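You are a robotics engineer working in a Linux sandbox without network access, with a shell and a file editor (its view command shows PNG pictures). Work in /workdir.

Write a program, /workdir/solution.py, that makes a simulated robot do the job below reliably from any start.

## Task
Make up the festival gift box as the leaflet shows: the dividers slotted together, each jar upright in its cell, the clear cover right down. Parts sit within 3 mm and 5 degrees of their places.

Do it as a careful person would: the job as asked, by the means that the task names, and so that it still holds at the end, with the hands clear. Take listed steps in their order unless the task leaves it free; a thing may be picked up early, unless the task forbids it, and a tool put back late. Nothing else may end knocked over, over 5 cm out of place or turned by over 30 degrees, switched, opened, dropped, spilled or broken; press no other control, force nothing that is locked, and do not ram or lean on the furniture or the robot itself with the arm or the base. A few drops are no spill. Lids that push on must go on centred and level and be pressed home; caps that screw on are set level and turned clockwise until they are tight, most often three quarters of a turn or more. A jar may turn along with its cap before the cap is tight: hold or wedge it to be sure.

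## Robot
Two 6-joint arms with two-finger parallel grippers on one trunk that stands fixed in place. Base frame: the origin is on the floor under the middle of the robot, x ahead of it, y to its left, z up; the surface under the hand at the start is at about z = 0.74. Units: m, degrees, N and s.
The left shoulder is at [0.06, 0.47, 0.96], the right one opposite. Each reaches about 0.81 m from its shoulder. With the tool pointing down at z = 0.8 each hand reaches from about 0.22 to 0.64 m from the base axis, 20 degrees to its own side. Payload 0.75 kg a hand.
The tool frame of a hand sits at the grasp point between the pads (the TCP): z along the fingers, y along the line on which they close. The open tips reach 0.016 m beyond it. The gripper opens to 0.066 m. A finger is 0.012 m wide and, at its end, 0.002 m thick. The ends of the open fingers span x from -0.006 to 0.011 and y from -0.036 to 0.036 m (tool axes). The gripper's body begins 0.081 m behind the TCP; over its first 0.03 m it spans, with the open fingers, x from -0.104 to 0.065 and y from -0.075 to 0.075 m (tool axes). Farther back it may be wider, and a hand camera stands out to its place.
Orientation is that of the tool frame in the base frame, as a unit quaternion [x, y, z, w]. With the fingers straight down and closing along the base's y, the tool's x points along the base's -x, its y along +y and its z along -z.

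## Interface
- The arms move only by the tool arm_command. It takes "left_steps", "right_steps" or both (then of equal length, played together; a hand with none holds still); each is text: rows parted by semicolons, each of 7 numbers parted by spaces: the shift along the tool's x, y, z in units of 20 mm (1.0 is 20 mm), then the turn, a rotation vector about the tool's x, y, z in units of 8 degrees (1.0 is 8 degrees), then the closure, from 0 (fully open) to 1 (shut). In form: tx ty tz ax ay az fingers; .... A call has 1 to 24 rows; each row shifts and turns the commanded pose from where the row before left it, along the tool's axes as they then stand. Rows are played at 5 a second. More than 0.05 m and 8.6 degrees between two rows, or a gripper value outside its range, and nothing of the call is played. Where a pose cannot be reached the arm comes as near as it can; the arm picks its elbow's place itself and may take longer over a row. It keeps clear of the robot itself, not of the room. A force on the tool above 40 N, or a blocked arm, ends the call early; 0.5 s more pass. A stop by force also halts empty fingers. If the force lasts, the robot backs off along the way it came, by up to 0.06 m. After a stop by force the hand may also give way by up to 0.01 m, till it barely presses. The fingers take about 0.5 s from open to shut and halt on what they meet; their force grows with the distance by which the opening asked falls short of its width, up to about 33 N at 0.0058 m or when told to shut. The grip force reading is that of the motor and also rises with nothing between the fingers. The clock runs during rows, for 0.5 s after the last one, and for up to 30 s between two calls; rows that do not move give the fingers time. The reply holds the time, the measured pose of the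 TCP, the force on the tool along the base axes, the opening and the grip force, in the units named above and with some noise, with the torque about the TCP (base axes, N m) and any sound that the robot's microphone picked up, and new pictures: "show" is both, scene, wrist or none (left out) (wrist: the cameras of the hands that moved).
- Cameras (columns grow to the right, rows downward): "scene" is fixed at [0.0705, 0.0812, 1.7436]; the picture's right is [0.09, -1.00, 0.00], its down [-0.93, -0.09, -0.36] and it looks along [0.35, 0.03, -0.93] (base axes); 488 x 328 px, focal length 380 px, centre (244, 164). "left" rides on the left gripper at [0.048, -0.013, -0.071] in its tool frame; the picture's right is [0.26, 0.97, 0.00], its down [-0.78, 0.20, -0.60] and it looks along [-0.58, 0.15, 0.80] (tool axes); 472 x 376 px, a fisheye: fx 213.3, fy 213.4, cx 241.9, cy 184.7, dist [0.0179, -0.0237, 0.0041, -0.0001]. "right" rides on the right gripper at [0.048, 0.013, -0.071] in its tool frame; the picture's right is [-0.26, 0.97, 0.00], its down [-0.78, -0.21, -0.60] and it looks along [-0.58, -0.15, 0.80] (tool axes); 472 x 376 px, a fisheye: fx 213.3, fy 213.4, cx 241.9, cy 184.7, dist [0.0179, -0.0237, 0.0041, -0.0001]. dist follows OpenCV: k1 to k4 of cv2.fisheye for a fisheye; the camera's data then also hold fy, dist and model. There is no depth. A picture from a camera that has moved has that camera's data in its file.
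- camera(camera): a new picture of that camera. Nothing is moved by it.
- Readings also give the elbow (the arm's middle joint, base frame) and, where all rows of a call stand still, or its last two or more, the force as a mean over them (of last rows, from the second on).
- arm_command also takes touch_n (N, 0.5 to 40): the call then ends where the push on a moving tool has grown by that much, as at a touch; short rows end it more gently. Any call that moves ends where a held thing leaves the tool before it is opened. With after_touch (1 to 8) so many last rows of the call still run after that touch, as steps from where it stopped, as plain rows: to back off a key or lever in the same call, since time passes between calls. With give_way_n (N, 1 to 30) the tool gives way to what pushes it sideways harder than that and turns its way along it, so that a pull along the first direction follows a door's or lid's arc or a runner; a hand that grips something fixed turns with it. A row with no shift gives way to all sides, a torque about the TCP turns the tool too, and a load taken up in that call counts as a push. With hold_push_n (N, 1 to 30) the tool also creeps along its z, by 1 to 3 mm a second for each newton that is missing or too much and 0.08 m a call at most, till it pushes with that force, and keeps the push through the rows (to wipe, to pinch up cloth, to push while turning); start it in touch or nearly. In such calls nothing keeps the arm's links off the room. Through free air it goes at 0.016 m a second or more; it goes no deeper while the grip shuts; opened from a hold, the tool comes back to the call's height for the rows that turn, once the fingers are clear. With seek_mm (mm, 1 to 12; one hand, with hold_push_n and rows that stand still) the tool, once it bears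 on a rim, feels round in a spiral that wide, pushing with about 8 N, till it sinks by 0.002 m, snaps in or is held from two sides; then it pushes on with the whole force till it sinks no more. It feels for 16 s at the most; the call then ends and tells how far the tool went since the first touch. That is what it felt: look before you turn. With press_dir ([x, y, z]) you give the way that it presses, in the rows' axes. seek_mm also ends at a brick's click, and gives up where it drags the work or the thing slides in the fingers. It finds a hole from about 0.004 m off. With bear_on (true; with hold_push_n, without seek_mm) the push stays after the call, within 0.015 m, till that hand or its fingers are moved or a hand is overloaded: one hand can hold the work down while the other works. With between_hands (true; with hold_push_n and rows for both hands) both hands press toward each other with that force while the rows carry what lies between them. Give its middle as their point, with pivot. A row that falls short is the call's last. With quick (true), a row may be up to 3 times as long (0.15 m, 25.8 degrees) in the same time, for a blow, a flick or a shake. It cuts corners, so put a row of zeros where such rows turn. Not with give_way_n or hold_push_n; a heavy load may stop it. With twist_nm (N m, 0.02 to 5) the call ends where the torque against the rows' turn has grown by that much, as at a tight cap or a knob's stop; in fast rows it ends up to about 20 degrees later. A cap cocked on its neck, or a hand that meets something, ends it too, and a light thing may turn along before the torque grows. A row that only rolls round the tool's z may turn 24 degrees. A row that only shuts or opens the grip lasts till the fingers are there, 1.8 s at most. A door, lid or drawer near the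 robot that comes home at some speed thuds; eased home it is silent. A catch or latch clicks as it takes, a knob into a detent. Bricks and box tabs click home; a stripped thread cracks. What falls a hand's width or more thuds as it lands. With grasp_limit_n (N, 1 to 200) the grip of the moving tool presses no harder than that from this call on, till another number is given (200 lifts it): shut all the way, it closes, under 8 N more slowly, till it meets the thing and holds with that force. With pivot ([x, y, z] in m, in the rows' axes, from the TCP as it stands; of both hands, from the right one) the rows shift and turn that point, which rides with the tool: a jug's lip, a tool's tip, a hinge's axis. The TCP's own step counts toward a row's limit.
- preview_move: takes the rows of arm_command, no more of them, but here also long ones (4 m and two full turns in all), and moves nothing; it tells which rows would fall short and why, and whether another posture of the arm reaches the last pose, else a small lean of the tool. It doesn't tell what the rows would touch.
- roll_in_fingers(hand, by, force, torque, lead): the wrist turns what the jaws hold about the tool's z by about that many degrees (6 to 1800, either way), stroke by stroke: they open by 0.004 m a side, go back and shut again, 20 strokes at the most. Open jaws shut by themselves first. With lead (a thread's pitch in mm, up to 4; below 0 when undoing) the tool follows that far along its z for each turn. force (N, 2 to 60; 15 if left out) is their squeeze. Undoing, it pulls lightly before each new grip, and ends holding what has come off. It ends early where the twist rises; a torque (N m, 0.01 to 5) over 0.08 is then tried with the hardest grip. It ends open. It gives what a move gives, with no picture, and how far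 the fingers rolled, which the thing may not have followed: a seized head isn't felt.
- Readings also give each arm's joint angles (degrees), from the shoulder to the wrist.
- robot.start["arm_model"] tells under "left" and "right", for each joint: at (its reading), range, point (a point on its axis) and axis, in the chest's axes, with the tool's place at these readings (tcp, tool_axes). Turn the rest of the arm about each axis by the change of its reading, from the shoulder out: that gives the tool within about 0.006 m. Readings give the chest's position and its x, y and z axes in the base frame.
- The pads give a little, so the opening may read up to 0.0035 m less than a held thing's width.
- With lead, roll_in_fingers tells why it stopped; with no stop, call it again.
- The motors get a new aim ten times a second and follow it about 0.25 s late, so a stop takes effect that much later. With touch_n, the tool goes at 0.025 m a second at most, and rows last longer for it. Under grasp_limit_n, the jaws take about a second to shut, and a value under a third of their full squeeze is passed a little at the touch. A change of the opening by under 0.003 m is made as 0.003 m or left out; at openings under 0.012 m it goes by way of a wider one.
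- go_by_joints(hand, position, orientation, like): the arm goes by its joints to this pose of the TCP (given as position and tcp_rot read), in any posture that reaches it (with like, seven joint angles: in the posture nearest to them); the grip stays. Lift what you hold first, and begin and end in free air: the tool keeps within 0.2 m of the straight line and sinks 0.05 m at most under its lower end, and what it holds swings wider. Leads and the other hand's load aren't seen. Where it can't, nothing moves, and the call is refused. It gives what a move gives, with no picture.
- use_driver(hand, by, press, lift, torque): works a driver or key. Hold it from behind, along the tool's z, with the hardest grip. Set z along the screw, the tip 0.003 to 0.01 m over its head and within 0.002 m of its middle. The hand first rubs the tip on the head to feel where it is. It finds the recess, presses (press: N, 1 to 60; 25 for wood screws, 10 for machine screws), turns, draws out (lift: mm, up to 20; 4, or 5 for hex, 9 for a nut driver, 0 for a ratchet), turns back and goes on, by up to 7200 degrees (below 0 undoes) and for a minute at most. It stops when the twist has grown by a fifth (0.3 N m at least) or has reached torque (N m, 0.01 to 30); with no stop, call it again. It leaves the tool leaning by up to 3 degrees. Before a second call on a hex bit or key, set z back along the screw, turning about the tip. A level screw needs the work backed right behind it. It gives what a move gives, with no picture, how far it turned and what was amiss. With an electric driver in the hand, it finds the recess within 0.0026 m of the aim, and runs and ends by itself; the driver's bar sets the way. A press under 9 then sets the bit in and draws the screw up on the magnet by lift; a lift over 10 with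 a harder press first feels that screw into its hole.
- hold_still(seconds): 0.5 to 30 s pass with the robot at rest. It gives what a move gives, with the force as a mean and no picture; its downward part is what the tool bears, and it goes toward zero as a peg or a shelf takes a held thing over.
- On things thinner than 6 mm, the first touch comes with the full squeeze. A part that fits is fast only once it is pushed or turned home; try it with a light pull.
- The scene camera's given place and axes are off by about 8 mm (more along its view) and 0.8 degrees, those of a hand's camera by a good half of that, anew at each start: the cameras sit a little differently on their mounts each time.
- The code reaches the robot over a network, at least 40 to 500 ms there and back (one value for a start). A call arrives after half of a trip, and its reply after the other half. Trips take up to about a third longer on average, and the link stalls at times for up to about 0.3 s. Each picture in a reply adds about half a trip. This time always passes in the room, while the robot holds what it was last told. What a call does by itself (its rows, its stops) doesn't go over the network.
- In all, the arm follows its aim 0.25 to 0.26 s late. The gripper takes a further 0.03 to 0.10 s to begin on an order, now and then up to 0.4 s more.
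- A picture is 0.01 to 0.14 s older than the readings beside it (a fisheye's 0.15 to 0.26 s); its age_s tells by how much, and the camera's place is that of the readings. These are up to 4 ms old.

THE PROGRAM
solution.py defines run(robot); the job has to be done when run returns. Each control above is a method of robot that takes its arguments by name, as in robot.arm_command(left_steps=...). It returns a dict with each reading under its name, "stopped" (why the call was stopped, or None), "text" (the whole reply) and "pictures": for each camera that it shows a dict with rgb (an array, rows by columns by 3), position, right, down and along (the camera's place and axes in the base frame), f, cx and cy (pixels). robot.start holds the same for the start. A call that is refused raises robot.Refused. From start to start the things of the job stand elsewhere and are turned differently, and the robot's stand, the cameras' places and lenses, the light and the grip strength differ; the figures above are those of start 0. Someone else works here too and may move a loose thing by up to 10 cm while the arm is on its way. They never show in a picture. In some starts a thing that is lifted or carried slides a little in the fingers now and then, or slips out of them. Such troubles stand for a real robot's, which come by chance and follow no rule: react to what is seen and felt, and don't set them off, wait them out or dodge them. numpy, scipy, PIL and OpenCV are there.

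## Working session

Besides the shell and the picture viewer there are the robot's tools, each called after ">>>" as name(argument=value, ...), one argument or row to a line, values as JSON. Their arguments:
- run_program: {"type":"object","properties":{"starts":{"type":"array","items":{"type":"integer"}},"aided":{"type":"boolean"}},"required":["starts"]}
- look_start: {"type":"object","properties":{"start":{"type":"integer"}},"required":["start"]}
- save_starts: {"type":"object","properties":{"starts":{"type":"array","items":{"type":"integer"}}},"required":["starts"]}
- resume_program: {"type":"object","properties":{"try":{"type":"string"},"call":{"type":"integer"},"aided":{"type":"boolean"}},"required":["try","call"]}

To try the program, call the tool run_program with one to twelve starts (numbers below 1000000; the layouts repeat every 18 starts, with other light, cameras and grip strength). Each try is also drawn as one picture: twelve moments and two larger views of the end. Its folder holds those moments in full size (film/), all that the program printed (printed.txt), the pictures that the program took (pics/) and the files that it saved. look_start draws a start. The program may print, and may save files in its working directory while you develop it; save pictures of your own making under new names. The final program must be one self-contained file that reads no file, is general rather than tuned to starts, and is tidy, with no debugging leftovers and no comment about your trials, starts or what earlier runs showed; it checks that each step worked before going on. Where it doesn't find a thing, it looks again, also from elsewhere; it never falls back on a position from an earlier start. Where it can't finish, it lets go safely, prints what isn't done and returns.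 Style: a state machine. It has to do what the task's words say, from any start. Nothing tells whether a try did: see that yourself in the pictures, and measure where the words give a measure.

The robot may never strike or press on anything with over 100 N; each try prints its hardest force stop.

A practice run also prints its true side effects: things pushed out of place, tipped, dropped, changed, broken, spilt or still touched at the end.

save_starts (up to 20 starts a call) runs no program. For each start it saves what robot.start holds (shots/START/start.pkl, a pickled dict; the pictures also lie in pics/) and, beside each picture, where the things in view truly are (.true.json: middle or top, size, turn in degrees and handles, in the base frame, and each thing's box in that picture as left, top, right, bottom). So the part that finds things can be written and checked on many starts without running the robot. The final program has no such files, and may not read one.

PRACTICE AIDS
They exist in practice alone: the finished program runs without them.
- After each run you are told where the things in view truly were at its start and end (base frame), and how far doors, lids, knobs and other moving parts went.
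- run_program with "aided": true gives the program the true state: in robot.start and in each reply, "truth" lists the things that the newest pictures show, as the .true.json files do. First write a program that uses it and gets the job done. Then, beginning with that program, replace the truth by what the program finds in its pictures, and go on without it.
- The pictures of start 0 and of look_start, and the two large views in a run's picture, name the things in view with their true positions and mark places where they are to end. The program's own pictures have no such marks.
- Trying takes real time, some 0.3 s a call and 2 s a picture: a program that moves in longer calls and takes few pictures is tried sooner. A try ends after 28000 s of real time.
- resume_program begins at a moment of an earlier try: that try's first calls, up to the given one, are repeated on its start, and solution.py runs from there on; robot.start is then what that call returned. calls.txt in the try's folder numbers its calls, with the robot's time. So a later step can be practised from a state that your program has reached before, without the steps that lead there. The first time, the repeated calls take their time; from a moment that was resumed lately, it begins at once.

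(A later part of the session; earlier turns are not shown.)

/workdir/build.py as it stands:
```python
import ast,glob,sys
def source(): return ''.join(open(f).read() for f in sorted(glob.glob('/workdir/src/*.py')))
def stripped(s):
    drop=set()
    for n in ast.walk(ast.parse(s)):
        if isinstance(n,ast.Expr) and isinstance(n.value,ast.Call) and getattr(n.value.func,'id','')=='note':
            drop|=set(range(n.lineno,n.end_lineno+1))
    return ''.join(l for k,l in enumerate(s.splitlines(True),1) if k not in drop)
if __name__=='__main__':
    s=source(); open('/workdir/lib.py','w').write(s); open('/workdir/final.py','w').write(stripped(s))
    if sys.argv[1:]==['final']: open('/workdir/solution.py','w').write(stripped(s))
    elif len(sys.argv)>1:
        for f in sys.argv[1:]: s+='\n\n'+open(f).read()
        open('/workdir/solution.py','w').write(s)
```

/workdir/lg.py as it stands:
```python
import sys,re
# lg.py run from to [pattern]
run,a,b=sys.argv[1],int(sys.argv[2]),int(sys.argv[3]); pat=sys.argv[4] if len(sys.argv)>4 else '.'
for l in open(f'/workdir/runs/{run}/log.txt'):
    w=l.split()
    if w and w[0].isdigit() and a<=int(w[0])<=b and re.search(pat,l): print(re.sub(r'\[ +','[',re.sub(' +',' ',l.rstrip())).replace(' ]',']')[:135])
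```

>>> run_program(
  starts=[232,233,234,235,236,237,238,239],
  aided=true,
)

```text
start 232: the program ran to its end; ended at 1696 s after 756 calls; force stops 0; side effects: none; picture: runs/033_start232/film.png
truly, at the start (base frame, m): gift box middle [0.495, 0.09, 0.757], turned -21.0 degrees; card divider middle [0.277, -0.181, 0.764], turned -86.0 degrees; card divider middle [0.312, -0.179, 0.764], turned -86.0 degrees; card divider middle [0.347, -0.176, 0.764], turned -86.0 degrees; card divider middle [0.382, -0.174, 0.764], turned -86.0 degrees; aloo sev jar middle [0.389, 0.353, 0.77], turned -113.0 degrees; ratlami sev jar middle [0.455, 0.422, 0.77], turned -76.0 degrees; aloo sev jar middle [0.319, 0.419, 0.77], turned -89.0 degrees; ratlami sev jar middle [0.323, 0.283, 0.77], turned -102.0 degrees; gathiya jar middle [0.459, 0.287, 0.77], turned -65.0 degrees; ratlami sev jar middle [0.457, 0.354, 0.77], turned -78.0 degrees; aloo sev jar middle [0.321, 0.351, 0.77], turned -91.0 degrees; ratlami sev jar middle [0.391, 0.285, 0.77], turned -104.0 degrees; aloo sev jar middle [0.387, 0.421, 0.77], turned -67.0 degrees; clear cover middle [0.525, -0.238, 0.788], turned 90.0 degrees; jar tray middle [0.389, 0.353, 0.746], turned -88.0 degrees
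truly, at the end (base frame, m): gift box middle [0.359, 0.038, 0.757], turned 9.0 degrees; card divider middle [0.356, 0.064, 0.759], turned -171.0 degrees; card divider middle [0.363, 0.011, 0.759], turned -171.0 degrees; card divider middle [0.333, 0.034, 0.759], turned -81.0 degrees; card divider middle [0.386, 0.042, 0.759], turned -81.0 degrees; aloo sev jar middle [0.42, -0.006, 0.771], turned -113.0 degrees; ratlami sev jar middle [0.352, 0.092, 0.771], turned -78.0 degrees; aloo sev jar middle [0.298, 0.082, 0.771], turned -85.0 degrees; ratlami sev jar middle [0.411, 0.046, 0.771], turned -46.0 degrees; gathiya jar middle [0.36, 0.04, 0.771], turned -69.0 degrees; ratlami sev jar middle [0.306, 0.03, 0.771], turned 135.0 degrees; aloo sev jar middle [0.314, -0.022, 0.771], turned -94.0 degrees; ratlami sev jar middle [0.366, -0.014, 0.771], turned -102.0 degrees; aloo sev jar middle [0.403, 0.098, 0.771], turned -4.0 degrees; clear cover middle [0.36, 0.039, 0.784], turned 99.0 degrees; jar tray middle [0.389, 0.353, 0.746], turned -88.0 degrees
Setback: test drop box
Setback: a thing is not where it was
Setback: test drop tray
Setback: the left arm falls short
Setback: test drop tray
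Setback: test drop box
Setback: the left arm falls short
The gift box is made up.
real 1983 cpu 205

start 233: the program ran to its end; ended at 1758 s after 823 calls; force stops 0; side effects: none; picture: runs/033_start233/film.png
truly, at the start (base frame, m): gift box middle [0.514, 0.08, 0.757], turned -5.0 degrees; card divider middle [0.331, -0.16, 0.764], turned -90.0 degrees; card divider middle [0.366, -0.16, 0.764], turned -90.0 degrees; card divider middle [0.401, -0.16, 0.764], turned -90.0 degrees; card divider middle [0.436, -0.16, 0.764], turned -90.0 degrees; aloo sev jar middle [0.465, 0.334, 0.77], turned -109.0 degrees; ratlami sev jar middle [0.525, 0.409, 0.77], turned -72.0 degrees; aloo sev jar middle [0.39, 0.394, 0.77], turned -85.0 degrees; ratlami sev jar middle [0.405, 0.258, 0.77], turned -98.0 degrees; gathiya jar middle [0.54, 0.274, 0.77], turned -61.0 degrees; ratlami sev jar middle [0.533, 0.341, 0.77], turned -74.0 degrees; aloo sev jar middle [0.397, 0.326, 0.77], turned -87.0 degrees; ratlami sev jar middle [0.473, 0.266, 0.77], turned -100.0 degrees; aloo sev jar middle [0.457, 0.401, 0.77], turned -63.0 degrees; clear cover middle [0.554, -0.16, 0.789], turned -90.0 degrees; jar tray middle [0.465, 0.334, 0.746], turned -84.0 degrees
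truly, at the end (base frame, m): gift box middle [0.421, 0.07, 0.757], turned -1.0 degrees; card divider middle [0.422, 0.097, 0.759], turned -1.0 degrees; card divider middle [0.421, 0.044, 0.759], turned 179.0 degrees; card divider middle [0.395, 0.07, 0.759], turned -91.0 degrees; card divider middle [0.448, 0.07, 0.759], turned -91.0 degrees; aloo sev jar middle [0.473, 0.018, 0.771], turned -34.0 degrees; ratlami sev jar middle [0.423, 0.123, 0.771], turned -76.0 degrees; aloo sev jar middle [0.369, 0.125, 0.771], turned -84.0 degrees; ratlami sev jar middle [0.422, 0.017, 0.771], turned -78.0 degrees; gathiya jar middle [0.421, 0.072, 0.771], turned -63.0 degrees; ratlami sev jar middle [0.367, 0.072, 0.771], turned -80.0 degrees; aloo sev jar middle [0.367, 0.018, 0.771], turned -89.0 degrees; ratlami sev jar middle [0.476, 0.069, 0.771], turned -100.0 degrees; aloo sev jar middle [0.475, 0.123, 0.771], turned -127.0 degrees; clear cover middle [0.421, 0.07, 0.784], turned -91.0 degrees; jar tray middle [0.465, 0.334, 0.746], turned -84.0 degrees
Setback: test drop box
Setback: test drop tray
Setback: a thing is not where it was
Setback: test drop box
Setback: the left arm falls short
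Setback: the left arm falls short
Setback: the left arm was stopped: stopped in row 7 (left hand): the held thing left the tool; the commanded pose is now the measured one
Setback: the left arm falls short
Setback: test drop path
The gift box is made up.
real 2116 cpu 227

start 234: the program ran to its end; ended at 1523 s after 770 calls; force stops 1, the hardest at 43 N; side effects: none; picture: runs/033_start234/film.png
truly, at the start (base frame, m): gift box middle [0.461, 0.048, 0.757], turned -90.0 degrees; card divider middle [0.281, -0.218, 0.764], turned -90.0 degrees; card divider middle [0.316, -0.218, 0.764], turned -90.0 degrees; card divider middle [0.351, -0.218, 0.764], turned -90.0 degrees; card divider middle [0.386, -0.218, 0.764], turned -90.0 degrees; aloo sev jar middle [0.392, 0.283, 0.77], turned -109.0 degrees; ratlami sev jar middle [0.453, 0.357, 0.77], turned -72.0 degrees; aloo sev jar middle [0.317, 0.344, 0.77], turned -85.0 degrees; ratlami sev jar middle [0.331, 0.209, 0.77], turned -98.0 degrees; gathiya jar middle [0.466, 0.222, 0.77], turned -61.0 degrees; ratlami sev jar middle [0.459, 0.29, 0.77], turned -74.0 degrees; aloo sev jar middle [0.324, 0.277, 0.77], turned -87.0 degrees; ratlami sev jar middle [0.398, 0.215, 0.77], turned -100.0 degrees; aloo sev jar middle [0.385, 0.351, 0.77], turned -63.0 degrees; clear cover middle [0.514, -0.223, 0.789], turned -173.0 degrees; jar tray middle [0.392, 0.283, 0.746], turned -84.0 degrees
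truly, at the end (base frame, m): gift box middle [0.355, 0.042, 0.757], turned -84.0 degrees; card divider middle [0.352, 0.068, 0.759], turned -174.0 degrees; card divider middle [0.358, 0.015, 0.759], turned -174.0 degrees; card divider middle [0.329, 0.038, 0.759], turned -84.0 degrees; card divider middle [0.381, 0.044, 0.759], turned -84.0 degrees; aloo sev jar middle [0.414, -0.006, 0.771], turned 142.0 degrees; ratlami sev jar middle [0.349, 0.094, 0.771], turned -75.0 degrees; aloo sev jar middle [0.295, 0.089, 0.771], turned -89.0 degrees; ratlami sev jar middle [0.361, -0.011, 0.771], turned 34.0 degrees; gathiya jar middle [0.354, 0.042, 0.771], turned -60.0 degrees; ratlami sev jar middle [0.301, 0.037, 0.771], turned -159.0 degrees; aloo sev jar middle [0.307, -0.017, 0.771], turned -79.0 degrees; ratlami sev jar middle [0.408, 0.045, 0.771], turned -105.0 degrees; aloo sev jar middle [0.401, 0.1, 0.771], turned 58.0 degrees; clear cover middle [0.355, 0.042, 0.784], turned -173.0 degrees; jar tray middle [0.392, 0.283, 0.746], turned -84.0 degrees
Setback: test drop tray
Setback: the left arm was stopped: stopped in row 8 (left hand): the force on the tool passed its limit at 43 N (the readings are from after the stop); the commanded pose is now the measured one
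Setback: test drop path
Setback: test drop box
Setback: test drop box
Setback: a thing is not where it was
The gift box is made up.
real 1885 cpu 217

start 235: the program ran to its end; ended at 1660 s after 787 calls; force stops 0; side effects: none; picture: runs/033_start235/film.png
truly, at the start (base frame, m): gift box middle [0.469, 0.044, 0.757], turned -90.0 degrees; card divider middle [0.285, -0.179, 0.764], turned -103.0 degrees; card divider middle [0.319, -0.186, 0.764], turned -103.0 degrees; card divider middle [0.353, -0.194, 0.764], turned -103.0 degrees; card divider middle [0.387, -0.202, 0.764], turned -103.0 degrees; aloo sev jar middle [0.421, 0.275, 0.77], turned -115.0 degrees; ratlami sev jar middle [0.489, 0.344, 0.77], turned -78.0 degrees; aloo sev jar middle [0.353, 0.343, 0.77], turned -91.0 degrees; ratlami sev jar middle [0.353, 0.207, 0.77], turned -104.0 degrees; gathiya jar middle [0.489, 0.208, 0.77], turned -67.0 degrees; ratlami sev jar middle [0.489, 0.276, 0.77], turned -80.0 degrees; aloo sev jar middle [0.353, 0.275, 0.77], turned -93.0 degrees; ratlami sev jar middle [0.421, 0.207, 0.77], turned -106.0 degrees; aloo sev jar middle [0.421, 0.343, 0.77], turned -69.0 degrees; clear cover middle [0.502, -0.228, 0.789], turned -103.0 degrees; jar tray middle [0.421, 0.275, 0.746], turned -90.0 degrees
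truly, at the end (base frame, m): gift box middle [0.35, 0.03, 0.757], turned -84.0 degrees; card divider middle [0.347, 0.056, 0.759], turned -174.0 degrees; card divider middle [0.353, 0.004, 0.759], turned -174.0 degrees; card divider middle [0.324, 0.027, 0.759], turned -84.0 degrees; card divider middle [0.376, 0.033, 0.759], turned -84.0 degrees; aloo sev jar middle [0.407, -0.016, 0.771], turned -16.0 degrees; ratlami sev jar middle [0.345, 0.084, 0.771], turned -79.0 degrees; aloo sev jar middle [0.291, 0.079, 0.771], turned -86.0 degrees; ratlami sev jar middle [0.355, -0.022, 0.771], turned -167.0 degrees; gathiya jar middle [0.35, 0.031, 0.771], turned -64.0 degrees; ratlami sev jar middle [0.297, 0.025, 0.771], turned -163.0 degrees; aloo sev jar middle [0.302, -0.028, 0.771], turned -97.0 degrees; ratlami sev jar middle [0.402, 0.036, 0.771], turned -111.0 degrees; aloo sev jar middle [0.397, 0.088, 0.771], turned -52.0 degrees; clear cover middle [0.35, 0.031, 0.784], turned -84.0 degrees; jar tray middle [0.421, 0.276, 0.746], turned -90.0 degrees
Setback: test drop box
Setback: test drop path
Setback: test drop path
Setback: test drop path
Setback: a thing is not where it was
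The gift box is made up.
real 2035 cpu 221

start 236: the program ran to its end; ended at 1736 s after 684 calls; force stops 0; side effects: none; picture: runs/033_start236/film.png
truly, at the start (base frame, m): gift box middle [0.484, 0.145, 0.757], turned 1.0 degrees; card divider middle [0.278, -0.116, 0.764], turned -89.0 degrees; card divider middle [0.313, -0.116, 0.764], turned -89.0 degrees; card divider middle [0.348, -0.115, 0.764], turned -89.0 degrees; card divider middle [0.383, -0.115, 0.764], turned -89.0 degrees; aloo sev jar middle [0.403, 0.383, 0.77], turned -114.0 degrees; ratlami sev jar middle [0.469, 0.452, 0.77], turned -77.0 degrees; aloo sev jar middle [0.333, 0.45, 0.77], turned -90.0 degrees; ratlami sev jar middle [0.336, 0.314, 0.77], turned -103.0 degrees; gathiya jar middle [0.472, 0.316, 0.77], turned -66.0 degrees; ratlami sev jar middle [0.471, 0.384, 0.77], turned -79.0 degrees; aloo sev jar middle [0.335, 0.382, 0.77], turned -92.0 degrees; ratlami sev jar middle [0.404, 0.315, 0.77], turned -105.0 degrees; aloo sev jar middle [0.401, 0.451, 0.77], turned -68.0 degrees; clear cover middle [0.519, -0.199, 0.788], turned -169.0 degrees; divider board middle [0.428, -0.114, 0.749], turned -89.0 degrees
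truly, at the end (base frame, m): gift box middle [0.341, 0.081, 0.757], turned 0.0 degrees; card divider middle [0.341, 0.055, 0.759], turned 0.0 degrees; card divider middle [0.314, 0.081, 0.759], turned -90.0 degrees; aloo sev jar middle [0.403, 0.383, 0.77], turned -114.0 degrees; ratlami sev jar middle [0.34, 0.136, 0.771], turned -78.0 degrees; aloo sev jar middle [0.331, 0.456, 0.77], turned -89.0 degrees; ratlami sev jar middle [0.287, 0.082, 0.771], turned -41.0 degrees; gathiya jar middle [0.339, 0.083, 0.771], turned -74.0 degrees; ratlami sev jar middle [0.394, 0.082, 0.771], turned -80.0 degrees; aloo sev jar middle [0.646, 0.026, 0.762], turned 3.0 degrees; ratlami sev jar middle [0.341, 0.029, 0.771], turned -105.0 degrees; aloo sev jar middle [0.41, 0.458, 0.77], turned -71.0 degrees; clear cover middle [0.52, -0.199, 0.788], turned -170.0 degrees; jar tray middle [0.403, 0.383, 0.746], turned -89.0 degrees; divider board middle [0.428, -0.114, 0.749], turned -89.0 degrees
Setback: test drop tray
Setback: test drop box
Setback: the left arm was stopped: stopped in row 13 (left hand): the held thing left the tool; the commanded pose is now the measured one
Setback: test drop box
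Setback: no hand has a way there
Setback: no hand has a way there
Setback: no hand has a way there
Setback: no hand has a way there
Setback: no hand has a way there
Setback: no hand has a way there
Setback: no hand has a way there
Setback: no hand has a way there
Setback: no hand has a way there
Not done: the blue jar is not in its place in cell (1, -1); the blue jar is not in its place in cell (-1, -1); the blue jar is not in its place in cell (1, 1); the blue jar is not in its place in cell (-1, 1); the cover is not right down
real 2089 cpu 357

start 237: the program ran to its end; ended at 1649 s after 800 calls; force stops 1, the hardest at 44 N; side effects: none; picture: runs/033_start237/film.png
truly, at the start (base frame, m): gift box middle [0.463, 0.083, 0.757], turned -92.0 degrees; card divider middle [0.283, -0.185, 0.764], turned -82.0 degrees; card divider middle [0.318, -0.18, 0.764], turned -82.0 degrees; card divider middle [0.353, -0.175, 0.764], turned -82.0 degrees; card divider middle [0.387, -0.171, 0.764], turned -82.0 degrees; aloo sev jar middle [0.389, 0.345, 0.77], turned -106.0 degrees; ratlami sev jar middle [0.445, 0.423, 0.77], turned -69.0 degrees; aloo sev jar middle [0.311, 0.401, 0.77], turned -82.0 degrees; ratlami sev jar middle [0.333, 0.267, 0.77], turned -95.0 degrees; gathiya jar middle [0.467, 0.289, 0.77], turned -58.0 degrees; ratlami sev jar middle [0.456, 0.356, 0.77], turned -71.0 degrees; aloo sev jar middle [0.322, 0.334, 0.77], turned -84.0 degrees; ratlami sev jar middle [0.4, 0.278, 0.77], turned -97.0 degrees; aloo sev jar middle [0.378, 0.412, 0.77], turned -60.0 degrees; clear cover middle [0.504, -0.154, 0.789], turned -82.0 degrees; divider board middle [0.432, -0.164, 0.749], turned -82.0 degrees
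truly, at the end (base frame, m): gift box middle [0.347, 0.056, 0.757], turned -83.0 degrees; card divider middle [0.344, 0.083, 0.759], turned -173.0 degrees; card divider middle [0.35, 0.03, 0.759], turned -173.0 degrees; card divider middle [0.321, 0.053, 0.759], turned -83.0 degrees; card divider middle [0.373, 0.06, 0.759], turned -83.0 degrees; aloo sev jar middle [0.406, 0.011, 0.771], turned 96.0 degrees; ratlami sev jar middle [0.342, 0.11, 0.771], turned -71.0 degrees; aloo sev jar middle [0.288, 0.102, 0.771], turned -86.0 degrees; ratlami sev jar middle [0.398, 0.062, 0.771], turned -118.0 degrees; gathiya jar middle [0.348, 0.056, 0.771], turned -51.0 degrees; ratlami sev jar middle [0.295, 0.051, 0.771], turned 118.0 degrees; aloo sev jar middle [0.301, -0.001, 0.771], turned -81.0 degrees; ratlami sev jar middle [0.353, 0.003, 0.771], turned -94.0 degrees; aloo sev jar middle [0.393, 0.115, 0.771], turned -27.0 degrees; clear cover middle [0.348, 0.057, 0.784], turned -83.0 degrees; jar tray middle [0.389, 0.345, 0.746], turned -81.0 degrees
Setback: test drop box
Setback: the left arm falls short
Setback: the left arm falls short
Setback: the left arm falls short
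Setback: the left arm falls short
Setback: the left arm was stopped: stopped in row 7 (left hand): the force on the tool passed its limit at 44 N (the readings are from after the stop); the commanded pose is now the measured one
Setback: test drop box
Setback: the left arm was stopped: stopped in row 6 (left hand): the held thing left the tool; the commanded pose is now the measured one
Setback: test drop tray
Setback: test drop path
Setback: a thing is not where it was
The gift box is made up.
real 2007 cpu 254

start 238: the program ran to its end; ended at 1866 s after 965 calls; force stops 0; side effects: none; picture: runs/033_start238/film.png
truly, at the start (base frame, m): gift box middle [0.474, 0.037, 0.757], turned -169.0 degrees; card divider middle [0.281, -0.219, 0.764], turned -91.0 degrees; card divider middle [0.316, -0.22, 0.764], turned -91.0 degrees; card divider middle [0.351, -0.221, 0.764], turned -91.0 degrees; card divider middle [0.386, -0.222, 0.764], turned -91.0 degrees; aloo sev jar middle [0.382, 0.282, 0.77], turned -117.0 degrees; ratlami sev jar middle [0.452, 0.347, 0.77], turned -80.0 degrees; aloo sev jar middle [0.316, 0.352, 0.77], turned -93.0 degrees; ratlami sev jar middle [0.311, 0.217, 0.77], turned -106.0 degrees; gathiya jar middle [0.447, 0.211, 0.77], turned -69.0 degrees; ratlami sev jar middle [0.45, 0.279, 0.77], turned -82.0 degrees; aloo sev jar middle [0.314, 0.284, 0.77], turned -95.0 degrees; ratlami sev jar middle [0.379, 0.214, 0.77], turned -108.0 degrees; aloo sev jar middle [0.384, 0.35, 0.77], turned -71.0 degrees; clear cover middle [0.504, -0.225, 0.789], turned -91.0 degrees; jar tray middle [0.382, 0.282, 0.746], turned -92.0 degrees
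truly, at the end (base frame, m): gift box middle [0.356, 0.028, 0.757], turned -180.0 degrees; card divider middle [0.356, 0.055, 0.759], turned -180.0 degrees; card divider middle [0.357, 0.002, 0.759], turned -180.0 degrees; card divider middle [0.33, 0.028, 0.759], turned -90.0 degrees; card divider middle [0.383, 0.028, 0.759], turned -90.0 degrees; aloo sev jar middle [0.41, -0.024, 0.771], turned -27.0 degrees; ratlami sev jar middle [0.357, 0.082, 0.771], turned -79.0 degrees; aloo sev jar middle [0.304, 0.082, 0.771], turned -94.0 degrees; ratlami sev jar middle [0.356, -0.024, 0.771], turned -101.0 degrees; gathiya jar middle [0.355, 0.028, 0.771], turned -71.0 degrees; ratlami sev jar middle [0.303, 0.029, 0.771], turned 27.0 degrees; aloo sev jar middle [0.304, -0.025, 0.771], turned -94.0 degrees; ratlami sev jar middle [0.408, 0.029, 0.771], turned -59.0 degrees; aloo sev jar middle [0.409, 0.081, 0.771], turned 95.0 degrees; clear cover middle [0.357, 0.029, 0.784], turned -90.0 degrees; jar tray middle [0.382, 0.282, 0.746], turned -92.0 degrees
Setback: test drop box
Setback: test drop box
Setback: the left arm was stopped: stopped in row 6 (left hand): the held thing left the tool; the commanded pose is now the measured one
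Setback: test drop box
Setback: the right arm was stopped: right hand out of reach, approached as far as the arm can
Setback: test drop box
Setback: the left arm falls short
The gift box is made up.
real 2267 cpu 236

start 239: the program ran to its end; ended at 276 s after 131 calls; force stops 0; side effects: none; picture: runs/033_start239/film.png
truly, at the start (base frame, m): gift box middle [0.544, 0.041, 0.757], turned -20.0 degrees; card divider middle [0.33, -0.202, 0.764], turned -90.0 degrees; card divider middle [0.365, -0.202, 0.764], turned -90.0 degrees; card divider middle [0.4, -0.202, 0.764], turned -90.0 degrees; card divider middle [0.435, -0.203, 0.764], turned -90.0 degrees; aloo sev jar middle [0.452, 0.296, 0.77], turned -118.0 degrees; ratlami sev jar middle [0.524, 0.36, 0.77], turned -81.0 degrees; aloo sev jar middle [0.388, 0.368, 0.77], turned -94.0 degrees; ratlami sev jar middle [0.366, 0.241, 0.77], turned -7.0 degrees; gathiya jar middle [0.516, 0.224, 0.77], turned -70.0 degrees; ratlami sev jar middle [0.52, 0.292, 0.77], turned -83.0 degrees; aloo sev jar middle [0.384, 0.3, 0.77], turned -96.0 degrees; ratlami sev jar middle [0.448, 0.228, 0.77], turned -109.0 degrees; aloo sev jar middle [0.456, 0.364, 0.77], turned -72.0 degrees; clear cover middle [0.571, -0.201, 0.789], turned -176.0 degrees; jar tray middle [0.452, 0.296, 0.746], turned -93.0 degrees
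truly, at the end (base frame, m): gift box middle [0.411, 0.038, 0.757], turned 7.0 degrees; card divider middle [0.408, 0.065, 0.759], turned -173.0 degrees; card divider middle [0.376, -0.21, 0.757], turned -91.0 degrees; card divider middle [0.398, -0.202, 0.764], turned -91.0 degrees; card divider middle [0.433, -0.202, 0.764], turned -91.0 degrees; aloo sev jar middle [0.452, 0.296, 0.77], turned -118.0 degrees; ratlami sev jar middle [0.524, 0.36, 0.77], turned -81.0 degrees; aloo sev jar middle [0.388, 0.368, 0.77], turned -94.0 degrees; ratlami sev jar middle [0.366, 0.241, 0.77], turned -7.0 degrees; gathiya jar middle [0.516, 0.224, 0.77], turned -70.0 degrees; ratlami sev jar middle [0.52, 0.292, 0.77], turned -83.0 degrees; aloo sev jar middle [0.384, 0.3, 0.77], turned -96.0 degrees; ratlami sev jar middle [0.448, 0.228, 0.77], turned -109.0 degrees; aloo sev jar middle [0.456, 0.364, 0.77], turned -72.0 degrees; clear cover middle [0.569, -0.201, 0.789], turned -176.0 degrees; jar tray middle [0.452, 0.296, 0.746], turned -93.0 degrees
Setback: the right arm was stopped: stopped in row 6 (right hand): the held thing left the tool; the commanded pose is now the measured one
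Setback: a divider has fallen flat
Setback: a thing is not where it was
Setback: a thing is not where it was
Setback: a divider has fallen flat
Not done: divider 2 is not seated; divider 3 is not seated; divider 4 is not seated; the pink jar is not in its place in cell (0, 0); the orange jar is not in its place in cell (0, -1); the orange jar is not in its place in cell (1, 0); the orange jar is not in its place in cell (-1, 0); the orange jar is not in its place in cell (0, 1); the blue jar is not in its place in cell (1, -1); the blue jar is not in its place in cell (-1, -1); the blue jar is not in its place in cell (1, 1); the blue jar is not in its place in cell (-1, 1); the cover is not right down
real 320 cpu 44
```

```bash
cd /workdir; python3 build.py final; cp solution.py final_034.py; rm -rf src_031; cp -r src src_034; grep -c "" solution.py; python3 lg.py 033_start239 70 131 "state|grip|STOP|fallen|TROUBLE|move" | head -30
```

```text
2128
70 139 move r C 9 [354.1 58.2 783.8] err [0.24 -0.22 0.48] [0.09 0.04 -0.06] F [2.8, 7.9, -0.8]
73 142 move r C 8 [354. 57.2 777.] err [0.36 -0.73 0.98] [-0.1 -0.12 -0.] F [0.0, -3.3, -0.9]
77 146 move r 45 [353.5 57.3 821.8] err [-0.5 0.33 -0.17] [0.12 0.08 0.25] F [4.9, 10.6, -0.7]
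77 146 state check_divider
78 146 state next_part
78 146 state fetch_divider
80 154 move r 313 [359. -253.6 853.1] err [-1.57 0.33 1.87] [0.67 0.06 -0.2] F [-1.0, 0.0, -0.4]
82 156 move r 44 [359.7 -254.3 809.] err [-0.29 -0.9 -0.14] [0.09 -0.04 0.04] F [-3.0, -1.5, 0.1]
84 159 move r 28 [359.5 -253.3 780.9] err [-0.39 1.2 -0.41] [-0.03 0.18 -0.02] F [-3.4, -2.2, -0.2]
86 160 grip 2.0
87 162 move r C 22 [358.2 -253.4 798.] err [-1.49 -0.54 -4.75] [-0.46 0.39 -0.25] F [0.3, 0.1, -2.1]
87 162 state seat_divider
88 165 STOP stopped in row 6 (right hand): the held thing left the tool; the commanded pose is now the measured one t: 164.7 | left_pos
88 165 TROUBLE the right arm was stopped: stopped in row 6 (right hand): the held thing left the tool; the commanded pose is now the me
88 165 state recover
90 168 move r C 8 [357.5 -260.4 868.6] err [-0.29 -3.2 -6.35] [-1.13 0.38 -0.04] F [0.9, 0.3, -1.4]
91 172 move r 60 [338.2 -287.7 912.6] err [1.6 -1.69 -6.38] [-1.21 0.19 -0.02] F [3.3, 2.9, -1.2]
93 176 move r 24 [359.4 -293.5 923.] err [-1.54 -1.76 3.96] [0.43 -0.21 -0.09] F [-2.8, -1.9, -1.9]
95 184 move r 47 [322.2 -263.9 919.3] err [0.64 2.05 0.29] [-0.14 -0.41 -0.21] F [-1.7, -1.6, -1.3]
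96 184 state find_divider
98 191 move r 89 [355.2 -341.3 891.] err [-0.99 -0.64 0.62] [0.5 -0.18 0.21] F [-1.0, -1.2, -0.4]
101 199 move r 120 [272.1 -253.5 891.3] err [0.82 1.45 0.91] [-0.01 -0.79 -0.25] F [-0.7, 0.9, -0.8]
103 204 move r 76 [339.5 -282.8 910.8] err [0.2 1.22 1.19] [0.29 -0.07 0.08] F [-2.7, -1.5, -0.4]
104 204 fallen gold 0.92 [372.65 -210.37 757.14] [0.94 -0.01 -0.35]
104 204 fallen at [372.65 -210.37 757.14] [0.94 -0.01 -0.35]
104 204 TROUBLE a divider has fallen flat
104 204 state recover
106 213 move r C 5 [340.1 -282.6 912.6] err [-0.52 -0.55 -3.88] [0.05 0.24 0.27] F [-1.1, -1.5, -3.0]
107 215 move r 37 [321.5 -312.1 916.4] err [2.89 0.38 -2.6] [-0.03 0.03 0.09] F [4.1, 2.2, -0.7]
108 215 state pull_box
```

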